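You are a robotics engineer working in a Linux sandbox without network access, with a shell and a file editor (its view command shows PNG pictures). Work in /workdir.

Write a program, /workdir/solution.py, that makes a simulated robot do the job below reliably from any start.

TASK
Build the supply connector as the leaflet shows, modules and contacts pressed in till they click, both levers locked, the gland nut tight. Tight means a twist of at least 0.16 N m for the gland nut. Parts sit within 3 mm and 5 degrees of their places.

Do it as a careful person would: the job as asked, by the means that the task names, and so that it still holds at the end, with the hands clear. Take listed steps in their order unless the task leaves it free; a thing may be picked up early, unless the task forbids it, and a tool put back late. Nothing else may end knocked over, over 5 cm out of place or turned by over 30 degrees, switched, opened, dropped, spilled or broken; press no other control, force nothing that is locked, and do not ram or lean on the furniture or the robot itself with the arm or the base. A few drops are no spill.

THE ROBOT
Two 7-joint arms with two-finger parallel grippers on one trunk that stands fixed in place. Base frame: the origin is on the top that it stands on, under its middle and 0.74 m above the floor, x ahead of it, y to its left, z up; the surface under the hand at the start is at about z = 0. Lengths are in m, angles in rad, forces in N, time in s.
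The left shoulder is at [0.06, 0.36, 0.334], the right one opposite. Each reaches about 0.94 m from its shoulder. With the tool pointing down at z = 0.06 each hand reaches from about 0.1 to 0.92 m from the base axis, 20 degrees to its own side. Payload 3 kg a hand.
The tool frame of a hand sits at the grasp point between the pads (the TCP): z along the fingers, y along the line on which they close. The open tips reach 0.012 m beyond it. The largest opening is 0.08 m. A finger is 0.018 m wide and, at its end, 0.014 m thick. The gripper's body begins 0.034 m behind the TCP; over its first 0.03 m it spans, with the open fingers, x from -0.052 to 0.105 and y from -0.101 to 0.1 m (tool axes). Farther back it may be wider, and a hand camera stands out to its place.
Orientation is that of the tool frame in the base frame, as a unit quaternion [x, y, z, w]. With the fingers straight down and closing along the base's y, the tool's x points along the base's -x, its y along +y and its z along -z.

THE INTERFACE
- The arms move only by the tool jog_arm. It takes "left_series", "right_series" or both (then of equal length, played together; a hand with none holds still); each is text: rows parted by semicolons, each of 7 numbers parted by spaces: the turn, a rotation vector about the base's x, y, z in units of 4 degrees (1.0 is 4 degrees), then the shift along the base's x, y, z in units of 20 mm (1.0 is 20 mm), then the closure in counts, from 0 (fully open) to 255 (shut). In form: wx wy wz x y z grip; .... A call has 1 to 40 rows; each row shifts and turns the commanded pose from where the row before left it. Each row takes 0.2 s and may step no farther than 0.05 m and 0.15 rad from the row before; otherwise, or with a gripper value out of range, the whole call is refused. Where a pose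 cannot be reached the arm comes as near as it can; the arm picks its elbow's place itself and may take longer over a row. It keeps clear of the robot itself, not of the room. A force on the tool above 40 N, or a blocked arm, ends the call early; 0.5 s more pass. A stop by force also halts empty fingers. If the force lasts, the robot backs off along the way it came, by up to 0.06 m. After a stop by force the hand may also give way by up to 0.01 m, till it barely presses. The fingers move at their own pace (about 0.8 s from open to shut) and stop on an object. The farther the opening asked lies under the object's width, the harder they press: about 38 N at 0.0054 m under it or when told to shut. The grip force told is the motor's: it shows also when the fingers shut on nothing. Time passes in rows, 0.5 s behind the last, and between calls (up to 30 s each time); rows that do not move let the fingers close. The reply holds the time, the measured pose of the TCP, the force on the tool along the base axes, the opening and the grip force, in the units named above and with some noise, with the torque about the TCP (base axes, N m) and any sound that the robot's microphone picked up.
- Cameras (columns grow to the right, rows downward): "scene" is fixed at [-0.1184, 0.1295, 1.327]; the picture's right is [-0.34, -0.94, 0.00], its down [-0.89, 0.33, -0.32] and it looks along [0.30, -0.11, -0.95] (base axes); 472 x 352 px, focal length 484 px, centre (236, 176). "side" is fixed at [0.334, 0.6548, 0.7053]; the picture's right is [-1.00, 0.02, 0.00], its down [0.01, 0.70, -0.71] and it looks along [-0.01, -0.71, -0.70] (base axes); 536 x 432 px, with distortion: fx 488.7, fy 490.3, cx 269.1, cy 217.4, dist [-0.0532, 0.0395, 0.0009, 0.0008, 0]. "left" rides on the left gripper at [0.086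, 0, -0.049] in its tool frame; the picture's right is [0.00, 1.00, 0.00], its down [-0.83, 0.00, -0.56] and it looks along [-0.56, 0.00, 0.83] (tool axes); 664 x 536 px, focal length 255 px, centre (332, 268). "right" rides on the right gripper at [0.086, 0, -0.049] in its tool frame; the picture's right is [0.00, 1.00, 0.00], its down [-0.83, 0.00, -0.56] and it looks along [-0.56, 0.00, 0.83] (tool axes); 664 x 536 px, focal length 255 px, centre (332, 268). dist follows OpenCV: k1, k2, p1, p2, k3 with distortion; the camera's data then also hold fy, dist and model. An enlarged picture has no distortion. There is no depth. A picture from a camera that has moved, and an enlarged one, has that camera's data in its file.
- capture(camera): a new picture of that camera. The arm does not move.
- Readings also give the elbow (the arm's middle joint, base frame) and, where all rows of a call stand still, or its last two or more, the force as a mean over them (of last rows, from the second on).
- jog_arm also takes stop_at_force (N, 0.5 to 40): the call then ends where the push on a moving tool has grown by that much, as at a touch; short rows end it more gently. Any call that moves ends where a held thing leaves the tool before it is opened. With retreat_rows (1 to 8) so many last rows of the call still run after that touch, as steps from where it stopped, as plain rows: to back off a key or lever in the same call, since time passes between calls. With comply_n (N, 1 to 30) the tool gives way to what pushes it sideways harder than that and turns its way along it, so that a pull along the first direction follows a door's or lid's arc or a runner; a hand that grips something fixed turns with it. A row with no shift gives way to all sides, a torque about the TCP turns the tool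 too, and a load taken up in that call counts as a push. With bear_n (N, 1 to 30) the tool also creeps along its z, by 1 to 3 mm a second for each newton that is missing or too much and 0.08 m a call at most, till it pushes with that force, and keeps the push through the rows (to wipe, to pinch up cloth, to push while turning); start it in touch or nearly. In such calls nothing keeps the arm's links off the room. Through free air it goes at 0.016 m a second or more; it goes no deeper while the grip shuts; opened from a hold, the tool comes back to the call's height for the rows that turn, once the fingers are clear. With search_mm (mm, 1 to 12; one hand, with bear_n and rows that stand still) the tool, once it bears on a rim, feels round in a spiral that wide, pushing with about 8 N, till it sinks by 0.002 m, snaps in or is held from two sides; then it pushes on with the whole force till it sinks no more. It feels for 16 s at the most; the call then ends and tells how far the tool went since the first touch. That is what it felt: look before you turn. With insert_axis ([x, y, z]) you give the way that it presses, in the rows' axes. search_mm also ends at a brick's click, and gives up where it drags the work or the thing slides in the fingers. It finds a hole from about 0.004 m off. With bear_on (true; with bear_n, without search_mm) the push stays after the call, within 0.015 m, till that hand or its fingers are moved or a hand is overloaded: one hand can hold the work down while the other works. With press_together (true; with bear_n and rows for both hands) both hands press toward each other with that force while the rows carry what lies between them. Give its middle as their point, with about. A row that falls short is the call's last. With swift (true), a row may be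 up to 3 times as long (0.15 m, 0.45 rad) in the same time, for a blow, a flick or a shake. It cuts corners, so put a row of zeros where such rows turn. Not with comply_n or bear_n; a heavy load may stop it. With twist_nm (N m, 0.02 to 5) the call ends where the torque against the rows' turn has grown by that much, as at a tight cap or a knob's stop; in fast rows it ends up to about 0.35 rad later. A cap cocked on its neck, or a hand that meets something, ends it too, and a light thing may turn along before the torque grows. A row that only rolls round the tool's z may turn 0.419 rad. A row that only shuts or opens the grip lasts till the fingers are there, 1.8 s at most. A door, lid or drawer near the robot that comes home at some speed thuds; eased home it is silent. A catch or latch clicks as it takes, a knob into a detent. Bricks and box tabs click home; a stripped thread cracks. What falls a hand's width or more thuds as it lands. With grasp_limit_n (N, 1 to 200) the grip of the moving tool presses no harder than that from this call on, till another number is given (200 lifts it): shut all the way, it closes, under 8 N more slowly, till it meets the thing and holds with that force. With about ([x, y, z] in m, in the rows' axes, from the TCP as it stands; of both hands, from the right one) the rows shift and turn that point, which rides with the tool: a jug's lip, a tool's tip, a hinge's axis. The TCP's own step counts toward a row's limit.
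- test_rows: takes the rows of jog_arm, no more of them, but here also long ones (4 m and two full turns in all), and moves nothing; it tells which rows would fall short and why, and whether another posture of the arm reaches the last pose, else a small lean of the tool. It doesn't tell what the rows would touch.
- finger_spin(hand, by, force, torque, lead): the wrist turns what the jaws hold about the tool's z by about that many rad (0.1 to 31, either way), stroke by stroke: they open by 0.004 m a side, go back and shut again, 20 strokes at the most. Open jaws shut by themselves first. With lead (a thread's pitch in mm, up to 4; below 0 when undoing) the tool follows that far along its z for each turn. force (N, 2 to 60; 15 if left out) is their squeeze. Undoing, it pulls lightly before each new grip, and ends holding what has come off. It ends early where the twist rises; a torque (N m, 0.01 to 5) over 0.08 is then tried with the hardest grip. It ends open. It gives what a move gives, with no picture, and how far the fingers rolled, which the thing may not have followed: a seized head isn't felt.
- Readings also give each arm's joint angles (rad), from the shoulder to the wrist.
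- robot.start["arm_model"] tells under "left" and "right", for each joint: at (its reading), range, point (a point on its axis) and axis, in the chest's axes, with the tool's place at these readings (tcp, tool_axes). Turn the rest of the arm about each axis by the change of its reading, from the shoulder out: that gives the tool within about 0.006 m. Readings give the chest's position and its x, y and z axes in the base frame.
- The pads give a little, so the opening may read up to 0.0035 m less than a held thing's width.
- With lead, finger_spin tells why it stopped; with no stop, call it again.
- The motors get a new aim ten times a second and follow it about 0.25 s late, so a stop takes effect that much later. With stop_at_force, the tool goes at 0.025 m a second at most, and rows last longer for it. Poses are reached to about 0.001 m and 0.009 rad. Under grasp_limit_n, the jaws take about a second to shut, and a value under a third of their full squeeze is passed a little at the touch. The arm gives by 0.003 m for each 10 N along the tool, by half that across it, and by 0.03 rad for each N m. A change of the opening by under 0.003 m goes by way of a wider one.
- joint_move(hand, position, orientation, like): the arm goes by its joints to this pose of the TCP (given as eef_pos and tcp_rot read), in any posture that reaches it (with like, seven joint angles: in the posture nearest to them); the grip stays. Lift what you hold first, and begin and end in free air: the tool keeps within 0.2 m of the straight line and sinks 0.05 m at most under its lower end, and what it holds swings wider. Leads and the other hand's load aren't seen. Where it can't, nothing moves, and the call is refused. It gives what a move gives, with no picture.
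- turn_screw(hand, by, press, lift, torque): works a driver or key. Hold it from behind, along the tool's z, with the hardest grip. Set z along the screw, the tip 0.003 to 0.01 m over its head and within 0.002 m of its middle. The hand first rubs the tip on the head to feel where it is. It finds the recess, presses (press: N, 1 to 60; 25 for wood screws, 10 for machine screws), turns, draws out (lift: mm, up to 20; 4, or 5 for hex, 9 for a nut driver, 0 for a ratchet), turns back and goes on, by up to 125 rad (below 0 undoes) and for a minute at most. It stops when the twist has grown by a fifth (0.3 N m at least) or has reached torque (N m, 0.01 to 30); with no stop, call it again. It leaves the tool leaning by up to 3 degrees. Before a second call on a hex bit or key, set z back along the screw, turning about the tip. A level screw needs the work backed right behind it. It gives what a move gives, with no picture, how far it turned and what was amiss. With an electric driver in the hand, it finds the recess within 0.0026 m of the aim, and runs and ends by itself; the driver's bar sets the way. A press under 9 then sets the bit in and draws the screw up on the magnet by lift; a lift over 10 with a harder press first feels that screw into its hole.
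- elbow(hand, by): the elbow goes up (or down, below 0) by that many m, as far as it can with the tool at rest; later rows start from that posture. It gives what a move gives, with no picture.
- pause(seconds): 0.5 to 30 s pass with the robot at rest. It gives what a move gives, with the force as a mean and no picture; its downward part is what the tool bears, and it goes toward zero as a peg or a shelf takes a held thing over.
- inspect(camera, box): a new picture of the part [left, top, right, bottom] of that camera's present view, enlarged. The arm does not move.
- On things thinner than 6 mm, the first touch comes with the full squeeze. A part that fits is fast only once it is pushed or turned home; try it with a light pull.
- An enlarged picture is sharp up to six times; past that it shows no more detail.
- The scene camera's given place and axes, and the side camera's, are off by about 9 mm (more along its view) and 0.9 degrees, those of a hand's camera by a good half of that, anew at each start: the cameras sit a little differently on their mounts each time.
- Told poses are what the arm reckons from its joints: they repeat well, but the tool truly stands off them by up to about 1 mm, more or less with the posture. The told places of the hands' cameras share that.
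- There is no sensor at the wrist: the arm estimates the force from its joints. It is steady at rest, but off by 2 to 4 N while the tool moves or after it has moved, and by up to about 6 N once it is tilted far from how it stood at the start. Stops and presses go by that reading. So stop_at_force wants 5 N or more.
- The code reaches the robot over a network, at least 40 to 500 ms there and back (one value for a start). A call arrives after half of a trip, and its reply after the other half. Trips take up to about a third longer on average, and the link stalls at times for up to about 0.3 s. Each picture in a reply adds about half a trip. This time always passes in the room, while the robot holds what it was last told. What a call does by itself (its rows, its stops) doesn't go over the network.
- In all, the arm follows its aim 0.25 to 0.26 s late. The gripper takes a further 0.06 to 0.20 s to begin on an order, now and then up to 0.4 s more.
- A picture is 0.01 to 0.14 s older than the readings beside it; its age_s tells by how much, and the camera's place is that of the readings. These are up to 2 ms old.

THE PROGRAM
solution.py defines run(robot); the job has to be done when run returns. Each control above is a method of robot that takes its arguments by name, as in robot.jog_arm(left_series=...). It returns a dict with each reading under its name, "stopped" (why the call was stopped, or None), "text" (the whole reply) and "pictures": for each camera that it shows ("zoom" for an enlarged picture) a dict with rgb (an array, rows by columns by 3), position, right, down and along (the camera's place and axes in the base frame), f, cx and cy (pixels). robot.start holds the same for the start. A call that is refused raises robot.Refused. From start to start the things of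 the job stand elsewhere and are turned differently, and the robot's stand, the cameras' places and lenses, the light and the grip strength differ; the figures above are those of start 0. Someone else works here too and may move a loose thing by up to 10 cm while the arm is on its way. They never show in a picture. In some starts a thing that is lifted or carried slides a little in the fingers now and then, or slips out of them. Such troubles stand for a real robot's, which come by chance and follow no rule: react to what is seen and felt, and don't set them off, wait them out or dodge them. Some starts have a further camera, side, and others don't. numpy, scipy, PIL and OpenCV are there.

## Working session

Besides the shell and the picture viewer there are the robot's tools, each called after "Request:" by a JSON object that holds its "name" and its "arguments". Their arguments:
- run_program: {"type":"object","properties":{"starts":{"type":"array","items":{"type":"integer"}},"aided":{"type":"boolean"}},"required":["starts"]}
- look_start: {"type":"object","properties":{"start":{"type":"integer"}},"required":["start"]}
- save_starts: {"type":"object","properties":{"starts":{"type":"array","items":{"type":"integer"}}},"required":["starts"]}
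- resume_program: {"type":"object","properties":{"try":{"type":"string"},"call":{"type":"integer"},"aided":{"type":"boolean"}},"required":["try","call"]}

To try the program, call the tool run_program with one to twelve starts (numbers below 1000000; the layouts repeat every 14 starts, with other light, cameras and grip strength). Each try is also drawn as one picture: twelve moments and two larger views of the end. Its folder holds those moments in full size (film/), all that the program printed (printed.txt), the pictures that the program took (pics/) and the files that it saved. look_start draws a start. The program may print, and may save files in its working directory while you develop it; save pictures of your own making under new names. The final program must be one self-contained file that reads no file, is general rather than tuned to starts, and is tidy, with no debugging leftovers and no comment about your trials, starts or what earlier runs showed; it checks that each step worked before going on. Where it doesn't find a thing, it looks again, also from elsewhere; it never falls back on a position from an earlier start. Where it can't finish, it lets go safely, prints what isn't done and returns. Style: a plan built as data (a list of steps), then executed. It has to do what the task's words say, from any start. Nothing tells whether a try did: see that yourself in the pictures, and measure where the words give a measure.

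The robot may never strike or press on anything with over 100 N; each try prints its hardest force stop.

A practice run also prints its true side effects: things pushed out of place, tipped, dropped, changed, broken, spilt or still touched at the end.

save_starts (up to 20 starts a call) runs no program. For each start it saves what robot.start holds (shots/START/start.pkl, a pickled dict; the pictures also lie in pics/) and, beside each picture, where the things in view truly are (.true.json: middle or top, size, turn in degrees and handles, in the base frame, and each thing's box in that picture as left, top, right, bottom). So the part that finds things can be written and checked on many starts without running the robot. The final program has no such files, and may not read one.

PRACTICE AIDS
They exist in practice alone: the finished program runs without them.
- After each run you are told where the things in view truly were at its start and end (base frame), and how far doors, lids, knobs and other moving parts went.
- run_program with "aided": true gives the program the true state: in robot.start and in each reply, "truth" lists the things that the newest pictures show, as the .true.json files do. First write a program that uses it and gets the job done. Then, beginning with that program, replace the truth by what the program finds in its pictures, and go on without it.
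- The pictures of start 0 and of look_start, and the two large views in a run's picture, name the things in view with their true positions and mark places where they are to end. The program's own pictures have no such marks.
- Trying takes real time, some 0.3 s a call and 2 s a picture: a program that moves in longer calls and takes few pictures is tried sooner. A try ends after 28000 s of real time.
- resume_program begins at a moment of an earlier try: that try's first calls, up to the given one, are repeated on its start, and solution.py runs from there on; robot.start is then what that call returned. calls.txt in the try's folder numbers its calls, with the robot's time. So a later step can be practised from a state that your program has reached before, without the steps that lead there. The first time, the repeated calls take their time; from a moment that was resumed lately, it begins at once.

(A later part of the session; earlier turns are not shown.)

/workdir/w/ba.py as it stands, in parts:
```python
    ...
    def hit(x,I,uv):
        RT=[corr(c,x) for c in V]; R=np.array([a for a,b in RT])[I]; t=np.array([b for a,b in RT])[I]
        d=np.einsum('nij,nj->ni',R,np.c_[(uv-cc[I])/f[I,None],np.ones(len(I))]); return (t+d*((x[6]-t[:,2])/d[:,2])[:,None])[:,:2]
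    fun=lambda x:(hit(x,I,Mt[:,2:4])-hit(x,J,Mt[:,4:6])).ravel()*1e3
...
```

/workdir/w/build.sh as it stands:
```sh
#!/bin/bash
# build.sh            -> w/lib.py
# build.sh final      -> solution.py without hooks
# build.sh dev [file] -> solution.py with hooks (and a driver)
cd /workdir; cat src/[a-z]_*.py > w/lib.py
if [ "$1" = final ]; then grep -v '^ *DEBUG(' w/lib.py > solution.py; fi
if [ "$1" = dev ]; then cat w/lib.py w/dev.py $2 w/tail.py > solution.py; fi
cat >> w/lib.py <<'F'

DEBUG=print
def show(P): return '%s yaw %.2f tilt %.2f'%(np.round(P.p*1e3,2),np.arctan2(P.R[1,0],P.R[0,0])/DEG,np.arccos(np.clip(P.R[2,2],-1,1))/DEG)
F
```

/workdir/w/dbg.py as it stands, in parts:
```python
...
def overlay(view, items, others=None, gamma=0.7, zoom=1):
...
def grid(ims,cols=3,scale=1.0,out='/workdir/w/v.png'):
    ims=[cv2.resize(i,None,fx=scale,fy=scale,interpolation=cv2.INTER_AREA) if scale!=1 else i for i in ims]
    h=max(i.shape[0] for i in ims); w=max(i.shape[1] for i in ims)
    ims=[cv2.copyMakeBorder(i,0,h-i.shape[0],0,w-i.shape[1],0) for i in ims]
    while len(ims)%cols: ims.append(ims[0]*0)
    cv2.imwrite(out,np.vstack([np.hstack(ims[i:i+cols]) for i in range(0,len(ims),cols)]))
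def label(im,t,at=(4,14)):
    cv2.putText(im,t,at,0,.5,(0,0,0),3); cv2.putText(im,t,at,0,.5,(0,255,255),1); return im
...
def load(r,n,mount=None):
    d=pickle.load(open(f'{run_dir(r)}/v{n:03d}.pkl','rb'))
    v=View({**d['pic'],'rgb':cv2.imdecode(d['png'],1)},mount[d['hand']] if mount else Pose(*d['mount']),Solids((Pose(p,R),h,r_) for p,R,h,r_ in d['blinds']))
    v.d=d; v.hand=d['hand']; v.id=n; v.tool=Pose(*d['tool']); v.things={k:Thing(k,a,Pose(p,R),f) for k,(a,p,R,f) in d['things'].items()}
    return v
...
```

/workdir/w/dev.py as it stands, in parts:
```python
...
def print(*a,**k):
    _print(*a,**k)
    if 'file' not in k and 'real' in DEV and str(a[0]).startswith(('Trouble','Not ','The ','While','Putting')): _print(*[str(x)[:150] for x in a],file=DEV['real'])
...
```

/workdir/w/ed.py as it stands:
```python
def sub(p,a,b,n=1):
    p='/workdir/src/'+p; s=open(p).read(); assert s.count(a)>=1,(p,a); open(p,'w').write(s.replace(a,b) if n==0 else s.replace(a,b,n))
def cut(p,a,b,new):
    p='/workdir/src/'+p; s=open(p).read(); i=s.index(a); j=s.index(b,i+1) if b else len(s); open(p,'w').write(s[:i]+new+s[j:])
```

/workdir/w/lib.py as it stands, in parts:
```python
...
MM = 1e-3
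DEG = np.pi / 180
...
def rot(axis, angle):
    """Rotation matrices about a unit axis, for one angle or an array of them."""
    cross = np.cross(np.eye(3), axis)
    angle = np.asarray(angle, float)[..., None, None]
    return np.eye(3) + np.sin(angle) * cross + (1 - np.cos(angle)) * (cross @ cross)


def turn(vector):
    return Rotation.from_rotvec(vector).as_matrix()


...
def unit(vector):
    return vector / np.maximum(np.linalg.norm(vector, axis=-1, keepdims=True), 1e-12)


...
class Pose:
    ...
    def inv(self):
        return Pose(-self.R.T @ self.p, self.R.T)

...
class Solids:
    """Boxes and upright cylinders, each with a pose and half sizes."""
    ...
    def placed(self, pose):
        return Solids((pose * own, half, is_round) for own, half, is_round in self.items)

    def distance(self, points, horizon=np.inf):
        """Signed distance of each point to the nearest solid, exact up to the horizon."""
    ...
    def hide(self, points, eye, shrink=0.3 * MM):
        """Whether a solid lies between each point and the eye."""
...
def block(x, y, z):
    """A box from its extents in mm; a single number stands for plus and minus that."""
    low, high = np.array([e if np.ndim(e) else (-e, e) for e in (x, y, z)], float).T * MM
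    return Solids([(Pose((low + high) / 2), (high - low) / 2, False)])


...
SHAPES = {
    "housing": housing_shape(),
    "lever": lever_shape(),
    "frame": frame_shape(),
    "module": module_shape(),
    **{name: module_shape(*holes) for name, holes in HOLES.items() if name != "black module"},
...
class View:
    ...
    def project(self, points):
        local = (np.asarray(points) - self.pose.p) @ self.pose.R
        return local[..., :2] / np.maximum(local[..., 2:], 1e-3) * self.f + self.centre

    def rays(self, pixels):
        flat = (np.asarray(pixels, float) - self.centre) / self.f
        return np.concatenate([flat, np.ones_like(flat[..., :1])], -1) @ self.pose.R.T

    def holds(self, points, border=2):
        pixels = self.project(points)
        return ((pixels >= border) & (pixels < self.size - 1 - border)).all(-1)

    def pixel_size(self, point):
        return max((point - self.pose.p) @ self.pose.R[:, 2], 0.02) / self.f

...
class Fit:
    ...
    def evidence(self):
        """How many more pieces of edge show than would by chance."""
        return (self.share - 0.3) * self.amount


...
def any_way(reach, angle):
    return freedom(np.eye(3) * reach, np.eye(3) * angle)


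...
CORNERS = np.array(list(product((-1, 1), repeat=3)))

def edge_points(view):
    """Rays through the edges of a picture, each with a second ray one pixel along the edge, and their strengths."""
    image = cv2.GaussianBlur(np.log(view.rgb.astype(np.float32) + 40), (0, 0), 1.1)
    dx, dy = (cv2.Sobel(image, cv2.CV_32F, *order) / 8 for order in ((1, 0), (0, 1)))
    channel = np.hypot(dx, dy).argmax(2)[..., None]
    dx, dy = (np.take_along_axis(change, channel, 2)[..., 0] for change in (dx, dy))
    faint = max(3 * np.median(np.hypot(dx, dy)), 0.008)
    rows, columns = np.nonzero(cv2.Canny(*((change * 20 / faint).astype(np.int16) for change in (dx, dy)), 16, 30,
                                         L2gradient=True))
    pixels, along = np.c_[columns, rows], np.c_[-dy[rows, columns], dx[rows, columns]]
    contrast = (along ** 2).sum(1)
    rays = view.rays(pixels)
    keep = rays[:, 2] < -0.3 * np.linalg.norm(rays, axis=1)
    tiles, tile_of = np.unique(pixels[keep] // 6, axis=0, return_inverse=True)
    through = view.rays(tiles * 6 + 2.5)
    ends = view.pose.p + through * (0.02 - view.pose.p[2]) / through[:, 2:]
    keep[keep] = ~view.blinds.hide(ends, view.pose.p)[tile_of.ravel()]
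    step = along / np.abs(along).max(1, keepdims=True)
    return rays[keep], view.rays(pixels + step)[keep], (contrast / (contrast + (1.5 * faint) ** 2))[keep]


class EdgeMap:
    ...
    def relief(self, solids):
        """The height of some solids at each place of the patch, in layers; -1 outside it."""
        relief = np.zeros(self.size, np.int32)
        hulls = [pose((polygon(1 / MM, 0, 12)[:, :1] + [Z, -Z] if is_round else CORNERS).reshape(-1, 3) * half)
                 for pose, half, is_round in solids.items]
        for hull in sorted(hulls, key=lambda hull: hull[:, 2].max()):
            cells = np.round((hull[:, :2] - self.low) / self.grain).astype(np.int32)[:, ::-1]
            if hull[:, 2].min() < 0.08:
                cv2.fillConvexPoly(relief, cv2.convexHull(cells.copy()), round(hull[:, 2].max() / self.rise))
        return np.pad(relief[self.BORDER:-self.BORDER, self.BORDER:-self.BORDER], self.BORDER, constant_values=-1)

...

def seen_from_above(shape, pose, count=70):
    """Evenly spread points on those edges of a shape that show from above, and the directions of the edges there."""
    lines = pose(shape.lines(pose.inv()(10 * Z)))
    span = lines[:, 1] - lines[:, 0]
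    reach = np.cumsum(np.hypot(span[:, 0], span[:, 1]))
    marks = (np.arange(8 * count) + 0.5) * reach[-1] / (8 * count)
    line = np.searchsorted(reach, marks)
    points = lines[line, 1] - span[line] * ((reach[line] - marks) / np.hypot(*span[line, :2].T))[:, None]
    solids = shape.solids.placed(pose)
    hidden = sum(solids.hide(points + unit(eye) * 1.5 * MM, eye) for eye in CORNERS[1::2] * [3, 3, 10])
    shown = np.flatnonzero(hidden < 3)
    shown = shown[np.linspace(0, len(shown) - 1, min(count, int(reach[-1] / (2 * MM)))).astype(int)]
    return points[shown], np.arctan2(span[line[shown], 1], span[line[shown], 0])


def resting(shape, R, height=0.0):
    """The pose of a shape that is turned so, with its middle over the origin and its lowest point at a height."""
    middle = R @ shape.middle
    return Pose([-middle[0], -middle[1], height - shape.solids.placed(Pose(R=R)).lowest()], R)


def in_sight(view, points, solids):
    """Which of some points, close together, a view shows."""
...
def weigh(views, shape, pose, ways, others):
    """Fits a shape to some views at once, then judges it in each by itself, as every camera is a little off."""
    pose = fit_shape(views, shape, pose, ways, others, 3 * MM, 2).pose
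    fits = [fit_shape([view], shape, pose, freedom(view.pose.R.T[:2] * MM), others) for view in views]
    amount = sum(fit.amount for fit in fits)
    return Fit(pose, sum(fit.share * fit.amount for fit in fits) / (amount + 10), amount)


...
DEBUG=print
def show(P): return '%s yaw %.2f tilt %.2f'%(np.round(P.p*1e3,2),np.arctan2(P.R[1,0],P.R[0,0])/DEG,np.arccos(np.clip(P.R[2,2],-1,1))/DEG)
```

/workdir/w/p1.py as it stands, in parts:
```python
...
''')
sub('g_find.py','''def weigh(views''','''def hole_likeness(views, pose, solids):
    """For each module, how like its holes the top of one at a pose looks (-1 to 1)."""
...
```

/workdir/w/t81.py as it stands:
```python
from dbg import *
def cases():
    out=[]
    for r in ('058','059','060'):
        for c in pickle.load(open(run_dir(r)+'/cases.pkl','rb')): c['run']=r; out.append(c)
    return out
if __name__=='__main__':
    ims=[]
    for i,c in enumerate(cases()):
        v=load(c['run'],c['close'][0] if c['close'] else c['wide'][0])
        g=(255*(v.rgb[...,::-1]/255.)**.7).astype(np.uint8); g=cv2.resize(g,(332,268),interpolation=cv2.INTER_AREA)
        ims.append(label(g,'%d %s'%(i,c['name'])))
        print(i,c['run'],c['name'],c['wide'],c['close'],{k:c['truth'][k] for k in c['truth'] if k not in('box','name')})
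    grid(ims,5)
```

```bash
cd /workdir/w; cat > any.py <<'E'
from lib import *
import lib
def edge_pixels(rgb):
    image = cv2.GaussianBlur(np.log(rgb.astype(np.float32) + 40), (0, 0), 1.1)
    dx, dy = (cv2.Sobel(image, cv2.CV_32F, *order) / 8 for order in ((1, 0), (0, 1)))
    channel = np.hypot(dx, dy).argmax(2)[..., None]
    dx, dy = (np.take_along_axis(change, channel, 2)[..., 0] for change in (dx, dy))
    faint = max(3 * np.median(np.hypot(dx, dy)), 0.008)
    rows, columns = np.nonzero(cv2.Canny(*((change * 20 / faint).astype(np.int16) for change in (dx, dy)), 16, 30,
                                         L2gradient=True))
    along = np.c_[-dy[rows, columns], dx[rows, columns]]
    contrast = (along ** 2).sum(1)
    return np.c_[columns, rows], along, contrast / (contrast + (1.5 * faint) ** 2)

def sphere(count):
    z = (np.arange(count) + 0.5) / count * 2 - 1
    return np.einsum("nij,nj->ni", rot(Z, np.arange(count) * 2.39996), np.c_[np.sqrt(1 - z * z), 0 * z, z])
ALL_ROUND = sphere(200)

@cache
def outlooks(kind, count=36):
    shape, looks = SHAPES[kind], []
    for direction in ALL_ROUND:
        eye = shape.middle + 0.3 * direction
        lines = shape.lines(eye)
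        span = lines[:, 1] - lines[:, 0]
        lengths = np.linalg.norm(np.cross(span, direction), axis=1)
        reach = np.cumsum(lengths)
        marks = (np.arange(8 * count) + 0.5) * reach[-1] / (8 * count)
        line = np.searchsorted(reach, marks)
        points = lines[line, 1] - span[line] * ((reach[line] - marks) / lengths[line])[:, None]
        shown = np.flatnonzero(~shape.solids.hide(points + direction * MM, eye))
        length = reach[-1] * len(shown) / len(points)
        shown = shown[((np.arange(count) + 0.5) * len(shown) / count).astype(int)]
        looks.append((points[shown] - shape.middle, unit(span[line[shown]]), length))
    return [np.array(values, np.float32) for values in zip(*looks)]

P=dict(norm=1.0,explain=1,n=150000,pw=0.5)
class Nearness:
    DIRECTIONS = 12
    def __init__(self, view, point, radius, things):
        self.view = view
        self.scale = min(view.pixel_size(point) / (0.4 * MM), 1)
        self.pixel = view.pixel_size(point) / self.scale
        rgb = cv2.resize(view.rgb, None, fx=self.scale, fy=self.scale, interpolation=cv2.INTER_AREA)
        pixels, along, strength = edge_pixels(rgb)
        direction = np.arctan2(along[:, 1], along[:, 0])
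        keep = np.ones(len(pixels), bool)
        if P['explain']:
            solids = sum((thing.solids() for thing in things), Solids())
            known = np.zeros((self.DIRECTIONS, *rgb.shape[:2]), np.uint8)
            for thing in things:
                lines = thing.pose(thing.shape.lines(thing.pose.inv()(view.pose.p)))
                if not view.holds(lines,-50).any(): continue
                pts = [np.linspace(a, b, int(np.linalg.norm(b - a) / MM) + 2) for a, b in lines]
                ang = np.repeat(np.arctan2(*np.diff(view.project(lines), axis=1)[:, 0].T[::-1]), [len(p) for p in pts])
                pts = np.concatenate(pts); ok = view.holds(pts)
                ok[ok] = ~solids.hide(pts[ok] + unit(view.pose.p - pts[ok]) * 1.5 * MM, view.pose.p)
                uv = (view.project(pts[ok]) * self.scale).astype(int)
                for o in (-1, 0, 1):
                    known[(np.round(ang[ok] / np.pi * self.DIRECTIONS).astype(int) + o) % self.DIRECTIONS, uv[:, 1], uv[:, 0]] = 1
            k = 2 * round(1.3 * MM / self.pixel) + 1
            known = np.array([cv2.dilate(plane, np.ones((k, k))) for plane in known])
            keep = known[np.round(direction / np.pi * self.DIRECTIONS).astype(int) % self.DIRECTIONS, pixels[:, 1], pixels[:, 0]] == 0
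        self.pixels, self.shape = pixels[keep], rgb.shape[:2]
        self.distances = []
        for k in range(self.DIRECTIONS):
            plane = np.ones(rgb.shape[:2], np.uint8)
            near = keep & (np.abs(np.cos(direction - k * np.pi / self.DIRECTIONS)) > np.cos(19 * DEG))
            plane[pixels[near, 1], pixels[near, 0]] = 0
            self.distances.append(cv2.distanceTransform(plane, cv2.DIST_L2, 3) * self.pixel)
        self.radius = radius

    def blur(self, blur):
        maps = np.exp(-0.5 * (np.minimum(self.distances, 5 * blur) / blur) ** 2).astype(np.float32)
        k = 2 * round((6 * MM + 3 * blur) / self.pixel) + 1
        self.maps = np.array([plane - P['norm'] * cv2.blur(plane, (k, k)) for plane in maps]) - 0.1
        self.maps[:, [0, -1]] = 0; self.maps[:, :, [0, -1]] = 0

    def density(self, places):
        img = np.zeros(self.shape, np.float32); img[self.pixels[:, 1], self.pixels[:, 0]] = 1
        k = 2 * round(0.8 * self.radius / self.pixel) + 1
        img = cv2.blur(img, (k, k)) * k
        uv = np.clip(self.view.project(places) * self.scale, 0, np.array(self.shape[::-1]) - 1).astype(int)
        return np.minimum(img[uv[:, 1], uv[:, 0]], 3)

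    def scores(self, kind, p, R):
        points, tangents, lengths = outlooks(kind)
        view = self.view
        A = (view.pose.R.T @ R).astype(np.float32); b = ((p - view.pose.p) @ view.pose.R).astype(np.float32)
        look = (np.einsum("ni,nij->nj", -b, A) @ ALL_ROUND.T.astype(np.float32)).argmax(1)
        x, y, z = (A @ points[look].transpose(0, 2, 1) + b[..., None]).transpose(1, 0, 2)
        dx, dy, dz = (A @ tangents[look].transpose(0, 2, 1)).transpose(1, 0, 2)
        x, y = x / z, y / z
        plane = (np.arctan2(dy - y * dz, dx - x * dz) * np.float32(self.DIRECTIONS / np.pi) + np.float32(self.DIRECTIONS + 0.5)).astype(np.int32) % self.DIRECTIONS
        f = np.float32(view.f * self.scale); c = ((view.centre + 0.5) * self.scale).astype(np.float32)
        u = np.clip(x * f + c[0], 0, self.shape[1] - 1).astype(np.int32); v = np.clip(y * f + c[1], 0, self.shape[0] - 1).astype(np.int32)
        return self.maps.ravel()[(plane * self.shape[0] + v) * self.shape[1] + u].mean(1) * (lengths[look] / lengths.max()) ** P['pw']

def any_poses(views, kind, low, high, things, count=12, seed=0):
    shape, random = SHAPES[kind], np.random.default_rng(seed)
    solids = sum((thing.solids() for thing in things), block(2000, 2000, (-500, 0)))
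    eyes = [Nearness(view, (low + high) / 2, shape.radius, things) for view in views]
    p = random.uniform(low, high, (100000, 3))
    gap = solids.distance(p, shape.radius)
    p = p[(gap < 0.8 * shape.radius) & ((gap > 2 * MM) | (kind == "gasket"))]
    weight = np.prod([eye.density(p) + 0.3 for eye in eyes], 0) ** (4 / len(eyes))
    n = P['n']
    p = p[random.choice(len(p), n, p=weight / weight.sum())]
    R = Rotation.random(n, random_state=seed).as_matrix()
    def scores(p, R):
        return np.concatenate([np.mean([eye.scores(kind, p[k:k + 4000], R[k:k + 4000]) for eye in eyes], 0) for k in range(0, len(p), 4000)])
    blurs = np.geomspace(shape.radius / 8, 0.8 * MM, 4)
    for blur, keep, steps in zip(blurs, (3000, 1000, 300, 100), (30, 40, 60, 80)):
        for eye in eyes: eye.blur(blur)
        best = scores(p, R)
        best[solids.distance(p,0.01)<(-1 if kind=='gasket' else 0)]=-1
        order = np.argsort(-best)[:keep]; p, R, best = p[order], R[order], best[order]
        for step in range(steps):
            size = blur * random.uniform(0.2, 1.5, (len(p), 1))
            q = p + random.normal(size=p.shape) * size * 0.7
            S = R @ turn(random.normal(size=p.shape) * size * 0.7 / np.maximum(arms(shape), 5*MM))
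            new = scores(q, S); better = new > best
            p[better], R[better], best[better] = q[better], S[better], new[better]
    found = []
    for k in np.argsort(-best):
        pose = Pose(p[k] - R[k] @ shape.middle, R[k])
        skin = pose(shape.skin)
        if len(found) < count and solids.distance(skin, 0.01).min() > -5 * MM and all(
                np.linalg.norm(skin[:, None] - other(shape.skin), axis=2).min(1).mean() > 3.5 * MM for _, other in found):
            found.append((best[k], pose))
    return found
def arms(shape):
    d = (shape.skin - shape.middle) ** 2
    return np.sqrt(d.mean(0).sum() - d.mean(0))
E
cat > t82.py <<'E'
import sys,time
from dbg import *
from t81 import cases
import any as A
C=cases(); which=[int(a) for a in sys.argv[2:] if '=' not in a] or range(len(C))
for a in sys.argv[2:]:
    if '=' in a: A.P[a.split('=')[0]]=eval(a.split('=')[1])
ims=[]
for i in which:
    c=C[i]; mode=sys.argv[1]; views=[load(c['run'],n) for n in c[mode]]; things=list(views[0].things.values()); shape=SHAPES[c['kind']]
    tc=np.array(c['truth']['centre']); t=time.time()
    low,high=(np.r_[c['low'],0],np.r_[c['high'],0.13]) if mode=='wide' else (tc-0.012+[.004,-.003,.003],tc+0.012+[.004,-.003,.003])
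    f=A.any_poses(views,c['kind'],low,high,things)
    d=[np.linalg.norm(p(shape.middle)-tc)*1e3 for s,p in f]
    print(i,c['name'],'tilt',c['truth']['tilt'],'t %.0f'%(time.time()-t),' '.join('%.2f@%d/%d'%(s,e,np.arccos(p.R[2,2])/DEG) for (s,p),e in list(zip(f,d))[:6]),flush=True)
    if f:
        v=load(c['run'],c['close'][0]); ims.append(label(cv2.resize(overlay(v,[(shape,f[0][1])]),(332,268),interpolation=cv2.INTER_AREA),str(i)))
grid(ims,5)
E
(python t82.py wide $(seq 0 12) > o1.txt 2>&1 &  python t82.py wide $(seq 13 24) > o2.txt 2>&1; wait); cat o1.txt o2.txt
```

```text
0 black module tilt 71 t 7 0.38@0/109 0.30@3/103 0.30@4/107 0.27@5/120 0.27@2/91 0.25@6/86
1 green module tilt 36 t 8 0.22@1/37 0.19@126/19 0.19@120/89 0.19@125/86 0.19@108/84 0.19@119/94
2 orange module tilt 180 t 6 0.41@95/108 0.37@93/110 0.35@0/1 0.30@7/27 0.30@96/104 0.29@95/122
3 first contact tilt 90 t 6 0.25@2/87 0.24@1/92 0.21@4/88 0.21@1/87 0.21@3/90 0.20@1/86
4 second contact tilt 90 t 6 0.33@0/93 0.31@1/86 0.27@76/92 0.25@78/88 0.25@1/74 0.24@76/90
5 gasket tilt 17 t 8 0.13@2/163 0.07@1/22 0.06@2/156 0.05@18/10 0.05@17/12 0.05@10/23
6 plug tilt 180 t 6 0.59@1/1 0.53@0/2
7 orange module tilt 90 t 7 0.52@0/88 0.44@3/87 0.40@3/81 0.31@3/104 0.27@7/86
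8 white module tilt 90 t 7 0.54@286/90 0.54@1/90 0.42@4/102 0.42@0/103 0.41@2/92 0.39@281/90
9 first contact tilt 118 t 8 0.23@1/120 0.21@1/120 0.19@86/104 0.18@76/86 0.18@3/113 0.18@3/122
10 second contact tilt 0 t 6 0.29@7/15 0.26@3/4 0.26@2/2 0.24@87/117 0.23@5/11 0.23@182/87
11 gasket tilt 18 t 6 0.11@2/161 0.07@5/165 0.06@2/158 0.04@4/26 0.03@38/144 0.03@4/13
12 hood tilt 21 t 4 0.38@1/21 0.30@15/158 0.19@2/19 0.18@18/161 0.17@5/22 0.15@17/159
13 plug tilt 90 t 6 0.46@1/91
14 nut tilt 0 t 7 0.15@344/117 0.14@345/63 0.13@152/63 0.12@346/113 0.12@151/67 0.12@151/89
15 frame tilt 0 t 6 0.35@0/1 0.26@7/3 0.24@7/3 0.21@20/2 0.20@8/178 0.18@5/6
16 beige module tilt 90 t 6 0.32@3/89 0.28@4/86 0.27@5/85 0.25@7/83 0.24@4/81 0.23@4/80
17 blue module tilt 90 t 6 0.37@259/90 0.30@261/89 0.26@257/87 0.26@258/104 0.25@259/118 0.23@261/84
18 black module tilt 180 t 7 0.37@167/90 0.28@166/86 0.25@164/77 0.25@164/82 0.25@165/86 0.24@167/86
19 green module tilt 90 t 5 0.44@1/88 0.42@128/0 0.39@47/87 0.38@133/97 0.34@3/91 0.30@47/88
20 orange module tilt 73 t 6 0.54@177/2 0.42@109/90 0.42@180/177 0.41@180/84 0.39@175/177 0.35@141/92
21 white module tilt 90 t 8 0.41@108/86 0.38@133/91 0.37@188/69 0.33@108/89 0.27@133/90 0.26@188/147
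22 gasket tilt 25 t 8 0.30@0/25 0.20@3/150 0.16@7/19 0.16@8/18 0.14@7/149 0.14@6/26
23 hood tilt 106 t 7 0.38@1/103 0.25@13/77 0.23@3/104 0.14@18/74 0.07@18/163 0.06@41/142
24 nut tilt 100 t 7 0.24@2/95 0.18@3/98 0.15@7/156 0.13@9/87 0.13@2/159 0.13@5/137
```

```bash
cd /workdir/w; (python t82.py wide 1 2 4 5 9 10 11 12 20 22 24 explain=0 > o1.txt 2>&1 &  python t82.py close $(seq 0 24) n=30000 > o2.txt 2>&1; wait); cat o1.txt o2.txt
```

```text
1 green module tilt 36 t 6 0.33@1/143 0.26@3/49 0.19@33/124 0.19@53/98 0.19@133/166 0.18@136/106
2 orange module tilt 180 t 6 0.41@94/107 0.35@95/70 0.33@94/35 0.31@92/110 0.30@96/87 0.29@95/48
4 second contact tilt 90 t 6 0.29@1/93 0.27@0/87 0.27@76/93 0.25@77/91 0.24@108/101 0.23@2/65
5 gasket tilt 17 t 7 0.20@1/163 0.17@6/17 0.17@4/165 0.07@6/22 0.07@6/24 0.07@15/21
9 first contact tilt 118 t 6 0.24@1/118 0.24@1/117 0.22@28/82 0.20@202/89 0.20@26/100 0.19@194/100
10 second contact tilt 0 t 5 0.28@135/101 0.25@133/100 0.25@5/8 0.24@2/6 0.23@83/88 0.23@87/117
11 gasket tilt 18 t 6 0.06@86/55 0.06@73/118 0.06@84/114 0.05@28/24 0.05@89/122 0.05@50/122
12 hood tilt 21 t 5 0.37@1/21 0.32@16/158 0.21@1/22 0.14@16/157 0.13@15/157 0.12@5/90
20 orange module tilt 73 t 3 0.52@178/2 0.52@109/88 0.47@142/87 0.45@180/1 0.45@176/4 0.40@0/73
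22 gasket tilt 25 t 5 0.31@0/154 0.18@5/19 0.17@4/156 0.16@5/26 0.15@8/20 0.14@8/149
24 nut tilt 100 t 3 0.27@1/96 0.17@4/99 0.15@97/145 0.13@1/162 0.12@2/155 0.11@5/157
0 black module tilt 71 t 2 0.46@1/71
1 green module tilt 36 t 3 0.39@0/34 0.29@2/52 0.25@3/27 0.23@2/119 0.21@9/31
2 orange module tilt 180 t 2 0.43@0/1 0.29@1/87 0.29@2/85 0.27@4/2 0.25@7/22 0.24@4/14
3 first contact tilt 90 t 2 0.35@1/89 0.33@1/87
4 second contact tilt 90 t 2 0.35@0/90 0.32@0/87
5 gasket tilt 17 t 5 0.17@0/17 0.11@3/21 0.09@2/163 0.09@3/162 0.09@2/22 0.08@5/153
6 plug tilt 180 t 2 0.67@1/0
7 orange module tilt 90 t 2 0.57@1/88
8 white module tilt 90 t 2 0.51@1/89
9 first contact tilt 118 t 2 0.34@0/115 0.31@1/117
10 second contact tilt 0 t 2 0.32@2/5 0.29@2/3 0.28@3/12 0.26@6/22 0.23@4/13
11 gasket tilt 18 t 5 0.16@1/162 0.10@15/21 0.09@5/15 0.09@4/24 0.09@0/162 0.08@0/156
12 hood tilt 21 t 4 0.42@1/21 0.29@16/159
13 plug tilt 90 t 2 0.47@1/90
14 nut tilt 0 t 2 0.51@1/0
15 frame tilt 0 t 3 0.40@1/0 0.28@7/6
16 beige module tilt 90 t 2 0.45@2/89
Traceback (most recent call last):
  File "/workdir/w/t82.py", line 13, in <module>
    f=A.any_poses(views,c['kind'],low,high,things)
  File "/workdir/w/any.py", line 109, in any_poses
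    p = p[random.choice(len(p), n, p=weight / weight.sum())]
          ~~~~~~~~~~~~~^^^^^^^^^^^^^^^^^^^^^^^^^^^^^^^^^^^^
  File "numpy/random/_generator.pyx", line 864, in numpy.random._generator.Generator.choice
ValueError: a must be a positive integer unless no samples are taken
```

View /workdir/w/v.png

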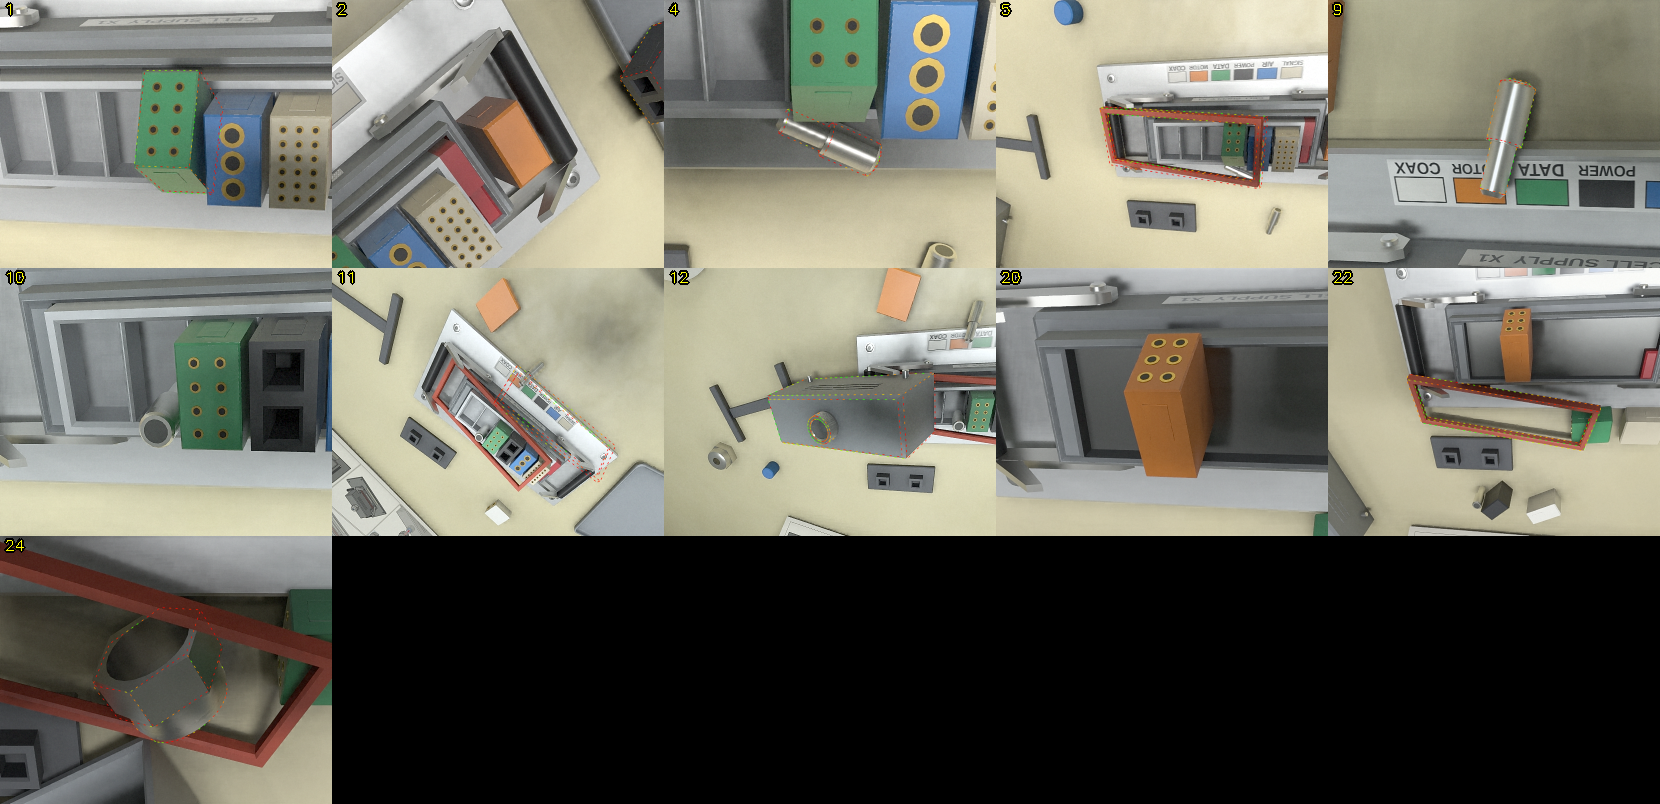

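```bash
cd /workdir/w; cp -r ../src /tmp/src_before_hunt; cat > e9.py <<'E'
from ed import *
cut('g_find.py','def edge_points(view):','    rays = view.rays(pixels)','''def edge_pixels(rgb):
    """The pixels on the edges of a picture, the directions of the edges there, and their strengths."""
    image = cv2.GaussianBlur(np.log(rgb.astype(np.float32) + 40), (0, 0), 1.1)
    dx, dy = (cv2.Sobel(image, cv2.CV_32F, *order) / 8 for order in ((1, 0), (0, 1)))
    channel = np.hypot(dx, dy).argmax(2)[..., None]
    dx, dy = (np.take_along_axis(change, channel, 2)[..., 0] for change in (dx, dy))
    faint = max(3 * np.median(np.hypot(dx, dy)), 0.008)
    rows, columns = np.nonzero(cv2.Canny(*((change * 20 / faint).astype(np.int16) for change in (dx, dy)), 16, 30,
                                         L2gradient=True))
    along = np.c_[-dy[rows, columns], dx[rows, columns]]
    contrast = (along ** 2).sum(1)
    return np.c_[columns, rows], along, contrast / (contrast + (1.5 * faint) ** 2)


def edge_points(view):
    """Rays through the edges of a picture, each with a second ray one pixel along the edge, and their strengths."""
    pixels, along, strength = edge_pixels(view.rgb)
''')
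sub('g_find.py',"(contrast / (contrast + (1.5 * faint) ** 2))[keep]","strength[keep]")
cut('g_find.py','def seen_from_above(','def resting(','''def spread_over(lines, direction, count):
    """Points on some lines, evenly spread as seen from a direction; the lines' directions there; their length as seen."""
    span = lines[:, 1] - lines[:, 0]
    lengths = np.linalg.norm(np.cross(span, direction), axis=1)
    reach = np.cumsum(lengths)
    marks = (np.arange(count) + 0.5) * reach[-1] / count
    line = np.searchsorted(reach, marks)
    return lines[line, 1] - span[line] * ((reach[line] - marks) / lengths[line])[:, None], unit(span[line]), reach[-1]


def seen_from_above(shape, pose, count=70):
    """Evenly spread points on those edges of a shape that show from above, and the directions of the edges there."""
    points, along, length = spread_over(pose(shape.lines(pose.inv()(10 * Z))), Z, 8 * count)
    solids = shape.solids.placed(pose)
    hidden = sum(solids.hide(points + unit(eye) * 1.5 * MM, eye) for eye in CORNERS[1::2] * [3, 3, 10])
    shown = np.flatnonzero(hidden < 3)
    shown = shown[np.linspace(0, len(shown) - 1, min(count, int(length / (2 * MM)))).astype(int)]
    return points[shown], np.arctan2(along[shown, 1], along[shown, 0])


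''')
E
cat ed.py; python e9.py; sed -n 1,35p ../src/g_find.py | tail -18
cat > ../src/g_hunt.py <<'E'


# ---------------------------------------------- finding a part that lies askew

ALL_ROUND = np.array([rot(Z, k * 137.5 * DEG) @ rot(Y, np.arccos(k / 100 - 0.995)) @ Z for k in range(200)], np.float32)


@cache
def outlooks(kind, count=36):
    """For directions all round a kind of part: points on the edges that show, their directions, and their share."""
    shape, looks = SHAPES[kind], []
    for direction in ALL_ROUND:
        eye = shape.middle + 0.3 * direction
        points, along, length = spread_over(shape.lines(eye), direction, 8 * count)
        shown = np.flatnonzero(~shape.solids.hide(points + direction * MM, eye))
        chosen = shown[((np.arange(count) + 0.5) * len(shown) / count).astype(int)]
        looks.append(((points[chosen] - shape.middle).T, along[chosen].T, length * len(shown)))
    points, along, lengths = (np.array(values, np.float32) for values in zip(*looks))
    return points, along, lengths / lengths.max()


class StrayEdges:
    """The edges in a view that no known thing accounts for, by direction and pixel, as clues to a kind of part."""
    DIRECTIONS = 12

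    def __init__(self, view, kind, point, things):
        self.view, self.kind = view, kind
        self.scale = min(view.pixel_size(point) / (0.4 * MM), 1)
        self.pixel = view.pixel_size(point) / self.scale
        rgb = cv2.resize(view.rgb, None, fx=self.scale, fy=self.scale, interpolation=cv2.INTER_AREA)
        pixels, along, _ = edge_pixels(rgb)
        self.edges = np.zeros((self.DIRECTIONS, *rgb.shape[:2]), bool)
        self.edges[self.plane(*along.T), pixels[:, 1], pixels[:, 0]] = True
        self.edges &= ~self.accounted_for(things)
        if kind == "gasket":
            self.edges &= ndimage.maximum_filter(rgb[..., 0] + 5.0 > 1.35 * (rgb[..., 1] + 5.0), self.window(1.5 * MM))
        widened = ndimage.maximum_filter1d(self.edges, 3, 0, mode="wrap")
        self.distances = np.array([cv2.distanceTransform(np.uint8(~plane), cv2.DIST_L2, 3) for plane in widened])
        self.nearness = None

    def plane(self, across, down):
        turns = np.arctan2(down, across) * np.float32(self.DIRECTIONS / np.pi)
        return (turns + np.float32(self.DIRECTIONS + 0.5)).astype(np.int32) % self.DIRECTIONS

    def window(self, reach):
        return 2 * round(reach / self.pixel) + 1

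    def cells(self, pixels):
        """Rows and columns of the maps for some of the view's pixels."""
        return tuple(np.clip((pixels[k] + 0.5) * self.scale, 0, self.edges.shape[2 - k] - 1).astype(np.int32) for k in (1, 0))

    def accounted_for(self, things):
        view, known = self.view, np.zeros(self.edges.shape, bool)
        solids = sum((thing.solids() for thing in things), Solids())
        for thing in things:
            lines = thing.pose(thing.shape.lines(thing.pose.inv()(view.pose.p)))
            count = int(np.linalg.norm(lines[:, 1] - lines[:, 0], axis=1).sum() / MM)
            points, along, _ = spread_over(lines, unit(view.pose.p - thing.middle), count)
            seen = in_sight(view, points, solids)
            pixels, ahead = view.project(points[seen]), view.project(points[seen] + along[seen] * MM)
            known[(self.plane(*(ahead - pixels).T), *self.cells(pixels.T))] = True
        return ndimage.maximum_filter(known, (3, *[self.window(1.3 * MM)] * 2), mode=("wrap", "constant", "constant"))

    def density(self, places):
        """How many edges there are round each of some places."""
        side = self.window(0.8 * SHAPES[self.kind].radius)
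        density = cv2.blur(self.edges.any(0).astype(np.float32), (side, side)) * side
        return np.clip(density[self.cells(self.view.project(places).T)], 0, 3) * self.view.holds(places)

    def focus(self, blur):
        """Sets how near an edge has to be to count; it counts less among many."""
        nearness = np.exp(-0.5 * np.minimum(self.distances * np.float32(self.pixel / blur), 5) ** 2)
        side = self.window(6 * MM + 3 * blur)
        self.nearness = np.array([plane - cv2.blur(plane, (side, side)) - 0.1 for plane in nearness])
        self.nearness[:, [0, -1]] = self.nearness[:, :, [0, -1]] = 0

    def scores(self, middles, attitudes):
        """How well the part suits the edges with its middle at some places, in some attitudes."""
        view, (points, along, shares) = self.view, outlooks(self.kind)
        R, p = np.float32(view.pose.R.T @ attitudes), np.float32((middles - view.pose.p) @ view.pose.R)
        look = (np.einsum("ni,nij->nj", -p, R) @ ALL_ROUND.T).argmax(1)
        (x, y, z), (dx, dy, dz) = np.moveaxis(R @ points[look] + p[..., None], 1, 0), np.moveaxis(R @ along[look], 1, 0)
        x, y = x / z, y / z
        rows, columns = self.cells([x * float(view.f) + float(view.centre[0]), y * float(view.f) + float(view.centre[1])])
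        return self.nearness[self.plane(dx - x * dz, dy - y * dz), rows, columns].mean(1) * np.sqrt(shares[look])


def likely_poses(views, kind, low, high, things, guesses):
    """Poses of any attitude in which a part may have its middle in a box, the likeliest first.

    Many guesses are scored by the stray edges; the best are jiggled into better ones as the edges are made sharper.
    """
    shape, random = SHAPES[kind], np.random.default_rng(len(views) + guesses)
    solids = sum((thing.solids() for thing in things), block(2000, 2000, (-500, 0)))
    clues = [StrayEdges(view, kind, (low + high) / 2, things) for view in views]
    skin = shape.skin[::len(shape.skin) // 24 + 1] - shape.middle
    arms = np.maximum(np.sqrt((skin ** 2).mean(0).sum() - (skin ** 2).mean(0)), 5 * MM)

    def scores(p, R):
        return np.concatenate([np.mean([clue.scores(p[k:k + 4000], R[k:k + 4000]) for clue in clues], 0)
                               for k in range(0, len(p), 4000)])

    p = random.uniform(low, high, (100000, 3))
    borne = solids.distance(p, shape.radius) < 0.8 * shape.radius
    odds = np.prod([clue.density(p) + 0.3 for clue in clues], 0) ** (4 / len(clues)) * borne + 1e-9
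    p = p[random.choice(len(p), guesses, p=odds / odds.sum())]
    R = Rotation.from_quat(random.normal(size=(guesses, 4))).as_matrix()
    for blur, kept, steps in zip(np.geomspace(shape.radius / 8, 0.8 * MM, 4), (3000, 1000, 300, 100), (30, 40, 60, 80)):
        for clue in clues:
            clue.focus(blur)
        best = scores(p, R)
        order = np.argsort(-best)[:3 * kept]
        sunk = solids.distance(p[order, None] + skin @ R[order].transpose(0, 2, 1), MM).min(1) < -3 * MM - blur
        order = order[np.argsort(sunk, kind="stable")[:kept]]
        p, R, best = p[order], R[order], best[order]
        for _ in range(steps):
            shifts, turns = random.normal(size=(2, *p.shape)) * random.uniform(0.15, 1, (len(p), 1)) * blur
            new_p, new_R = np.clip(p + shifts, low, high), R @ turn(turns / arms)
            new = scores(new_p, new_R)
            better = new > best
            p[better], R[better], best[better] = new_p[better], new_R[better], new[better]
    found = []
    for k in np.argsort(-best):
        pose = Pose(p[k] - R[k] @ shape.middle, R[k])
        points = pose(shape.skin)[:, None]
        if solids.distance(points, MM).min() > -5 * MM and all(
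                np.linalg.norm(points - other(shape.skin), axis=2).min(1).mean() > 3.5 * MM for other in found):
            found.append(pose)
            DEBUG("      likely", kind, show(Pose(p[k], R[k])), "%.2f" % best[k]) if len(found) < 5 else 0
    return found
E
./build.sh; cat > t82.py <<'E'
import sys,time
from dbg import *
import lib
from t81 import cases
lib.DEBUG=lambda *a:0; lib.show=show
C=cases(); which=[int(a) for a in sys.argv[2:]] or range(len(C))
for i in which:
    c=C[i]; mode=sys.argv[1]; views=[load(c['run'],n) for n in c[mode]]; things=list(views[0].things.values()); shape=SHAPES[c['kind']]
    tc=np.array(c['truth']['centre']); t=time.time(); solids=sum((t.solids() for t in things),Solids())
    low,high=(np.r_[c['low'],0],np.r_[c['high'],0.13]) if mode=='wide' else (tc-0.012+[.004,-.003,.003],tc+0.012+[.004,-.003,.003])
    f=likely_poses(views,c['kind'],low,high,things,150000 if mode=='wide' else 30000)[:6]
    f=[weigh(views,shape,p,any_way(2*MM,min(8*DEG,2*MM/shape.radius)),solids) for p in f]
    print(i,c['name'],'tilt',c['truth']['tilt'],'t %.0f'%(time.time()-t),' '.join('%.2f(%d)@%d/%d'%(F.share,F.evidence(),np.linalg.norm(F.pose(shape.middle)-tc)*1e3,np.arccos(F.pose.R[2,2])/DEG) for F in f),flush=True)
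E
(python t82.py wide > o1.txt 2>&1 &  python t82.py close > o2.txt 2>&1; wait); cat o1.txt o2.txt
```

```text
def sub(p,a,b,n=1):
    p='/workdir/src/'+p; s=open(p).read(); assert s.count(a)>=1,(p,a); open(p,'w').write(s.replace(a,b) if n==0 else s.replace(a,b,n))
def cut(p,a,b,new):
    p='/workdir/src/'+p; s=open(p).read(); i=s.index(a); j=s.index(b,i+1) if b else len(s); open(p,'w').write(s[:i]+new+s[j:])
    contrast = (along ** 2).sum(1)
    return np.c_[columns, rows], along, contrast / (contrast + (1.5 * faint) ** 2)


def edge_points(view):
    """Rays through the edges of a picture, each with a second ray one pixel along the edge, and their strengths."""
    pixels, along, strength = edge_pixels(view.rgb)
    rays = view.rays(pixels)
    keep = rays[:, 2] < -0.3 * np.linalg.norm(rays, axis=1)
    tiles, tile_of = np.unique(pixels[keep] // 6, axis=0, return_inverse=True)
    through = view.rays(tiles * 6 + 2.5)
    ends = view.pose.p + through * (0.02 - view.pose.p[2]) / through[:, 2:]
    keep[keep] = ~view.blinds.hide(ends, view.pose.p)[tile_of.ravel()]
    step = along / np.abs(along).max(1, keepdims=True)
    return rays[keep], view.rays(pixels + step)[keep], strength[keep]


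class EdgeMap:
0 black module tilt 71 t 9 0.71(133)@1/109 0.64(105)@1/102 0.50(52)@8/80 0.43(41)@1/55 0.46(55)@5/84 0.50(59)@2/95
1 green module tilt 36 t 8 0.63(111)@0/35 0.49(24)@108/64 0.45(31)@119/93 0.48(35)@122/80 0.46(36)@102/74 0.59(98)@0/34
2 orange module tilt 180 t 8 0.71(126)@94/109 0.71(126)@94/109 0.62(108)@1/0 0.59(94)@4/16 0.67(112)@94/102 0.47(56)@90/95
3 first contact tilt 90 t 7 0.47(24)@2/96 0.49(29)@2/88 0.45(21)@1/88 0.45(21)@2/88 0.46(24)@2/92 0.47(24)@2/87
4 second contact tilt 90 t 8 0.55(40)@0/92 0.55(40)@0/92 0.51(33)@76/88 0.50(32)@76/90 0.50(31)@75/93 0.49(30)@0/78
5 gasket tilt 17 t 10 0.62(216)@0/162 0.51(140)@6/162 0.62(216)@0/17 0.55(170)@5/17 0.61(208)@0/17 0.44(89)@7/12
6 plug tilt 180 t 10 0.56(61)@2/0 0.70(64)@0/178 0.53(55)@1/2 0.49(30)@3/162 0.38(19)@4/22 0.38(14)@3/78
7 orange module tilt 90 t 8 0.75(129)@1/90 0.75(130)@1/90 0.74(145)@0/90 0.71(136)@1/90 0.75(131)@1/89 0.74(129)@1/90
8 white module tilt 90 t 7 0.76(107)@1/92 0.78(138)@286/90 0.76(105)@1/92 0.77(102)@1/88 0.78(138)@286/90 0.51(52)@6/63
9 first contact tilt 118 t 5 0.56(41)@0/118 0.39(14)@86/91 0.47(11)@125/85 0.50(31)@1/112 0.50(32)@1/114 0.55(39)@0/118
10 second contact tilt 0 t 4 0.55(33)@2/8 0.51(32)@8/19 0.59(43)@2/0 0.54(39)@87/118 0.56(33)@4/15 0.51(34)@6/16
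11 gasket tilt 18 t 5 0.65(214)@0/162 0.64(209)@0/162 0.63(201)@0/17 0.46(104)@6/22 0.65(217)@0/162 0.63(201)@0/162
12 hood tilt 21 t 5 0.64(188)@1/21 0.68(117)@16/158 0.64(188)@1/21 0.68(117)@16/158 0.64(188)@1/21 0.38(33)@3/88
13 plug tilt 90 t 4 0.61(51)@2/96 0.65(59)@2/90 0.49(25)@1/148 0.45(19)@5/125 0.41(18)@96/81 0.47(28)@260/86
14 nut tilt 0 t 5 0.34(11)@344/118 0.28(-6)@345/64 0.26(-11)@344/64 0.38(23)@151/151 0.30(-1)@153/95 0.29(-3)@150/102
15 frame tilt 0 t 5 0.73(287)@0/0 0.71(127)@0/178 0.33(18)@30/92 0.29(-2)@207/117 0.32(6)@19/145 0.34(8)@219/127
16 beige module tilt 90 t 3 0.72(133)@2/90 0.54(67)@6/91 0.47(51)@8/89 0.54(57)@6/89 0.43(42)@4/89 0.43(36)@3/87
17 blue module tilt 90 t 4 0.70(111)@259/89 0.70(111)@259/89 0.53(56)@259/91 0.45(43)@257/119 0.51(49)@260/91 0.42(35)@257/119
18 black module tilt 180 t 6 0.71(118)@166/91 0.70(109)@167/88 0.45(41)@165/87 0.52(55)@166/90 0.44(33)@164/91 0.49(46)@167/87
19 green module tilt 90 t 4 0.77(135)@1/90 0.72(121)@47/86 0.72(131)@47/90 0.51(57)@47/89 0.77(135)@1/90 0.57(81)@1/89
20 orange module tilt 73 t 3 0.70(134)@178/1 0.74(137)@109/90 0.70(134)@178/1 0.69(132)@141/93 0.55(81)@178/79 0.59(69)@178/77
21 white module tilt 90 t 3 0.75(133)@108/89 0.71(138)@133/93 0.66(110)@188/70 0.47(58)@191/16 0.48(54)@109/121 0.49(60)@133/110
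22 gasket tilt 25 t 4 0.75(228)@0/154 0.61(154)@2/31 0.54(114)@4/148 0.56(132)@2/19 0.75(228)@0/25 0.64(174)@4/25
23 hood tilt 106 t 6 0.51(93)@14/77 0.51(93)@14/77 0.35(18)@17/103 0.37(30)@20/75 0.30(-1)@18/81 0.28(-11)@19/8
24 nut tilt 100 t 5 0.55(73)@1/99 0.39(30)@1/82 0.39(27)@5/135 0.41(28)@6/162 0.38(22)@6/131 0.36(18)@4/138
0 black module tilt 71 t 2 0.60(119)@1/71
1 green module tilt 36 t 5 0.57(88)@0/35 0.43(40)@3/52 0.28(-6)@6/25 0.42(28)@2/123 0.35(16)@1/30 0.34(12)@0/35
2 orange module tilt 180 t 4 0.47(55)@0/0 0.43(32)@3/86 0.34(12)@4/15 0.39(22)@0/82 0.28(-5)@8/29 0.31(1)@4/17
3 first contact tilt 90 t 3 0.55(40)@1/89 0.54(38)@1/90
4 second contact tilt 90 t 3 0.60(47)@0/89 0.59(46)@1/88 0.54(38)@3/89
5 gasket tilt 17 t 3 0.69(217)@0/17
6 plug tilt 180 t 2 0.52(55)@1/1
7 orange module tilt 90 t 3 0.62(99)@1/90
8 white module tilt 90 t 2 0.67(130)@1/89
9 first contact tilt 118 t 2 0.52(34)@1/117 0.54(37)@1/117
10 second contact tilt 0 t 3 0.61(39)@2/0 0.61(38)@2/0 0.31(0)@4/12 0.50(25)@2/4 0.46(19)@2/5 0.51(25)@2/3
11 gasket tilt 18 t 4 0.74(222)@0/161
12 hood tilt 21 t 5 0.64(157)@1/21
13 plug tilt 90 t 2 0.60(55)@1/90
14 nut tilt 0 t 4 0.71(156)@1/0
15 frame tilt 0 t 4 0.73(240)@0/0
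16 beige module tilt 90 t 2 0.50(59)@1/90
17 blue module tilt 90 t 2 0.64(92)@1/89 0.34(9)@2/175 0.29(-3)@2/174 0.50(45)@0/92 0.19(-30)@8/31
18 black module tilt 180 t 5 0.52(70)@1/0 0.37(22)@1/5
19 green module tilt 90 t 2 0.69(107)@1/89
20 orange module tilt 73 t 2 0.62(99)@0/72
21 white module tilt 90 t 3 0.62(87)@1/89
22 gasket tilt 25 t 4 0.75(236)@0/154
23 hood tilt 106 t 4 0.70(133)@1/105
24 nut tilt 100 t 3 0.59(83)@0/100
```

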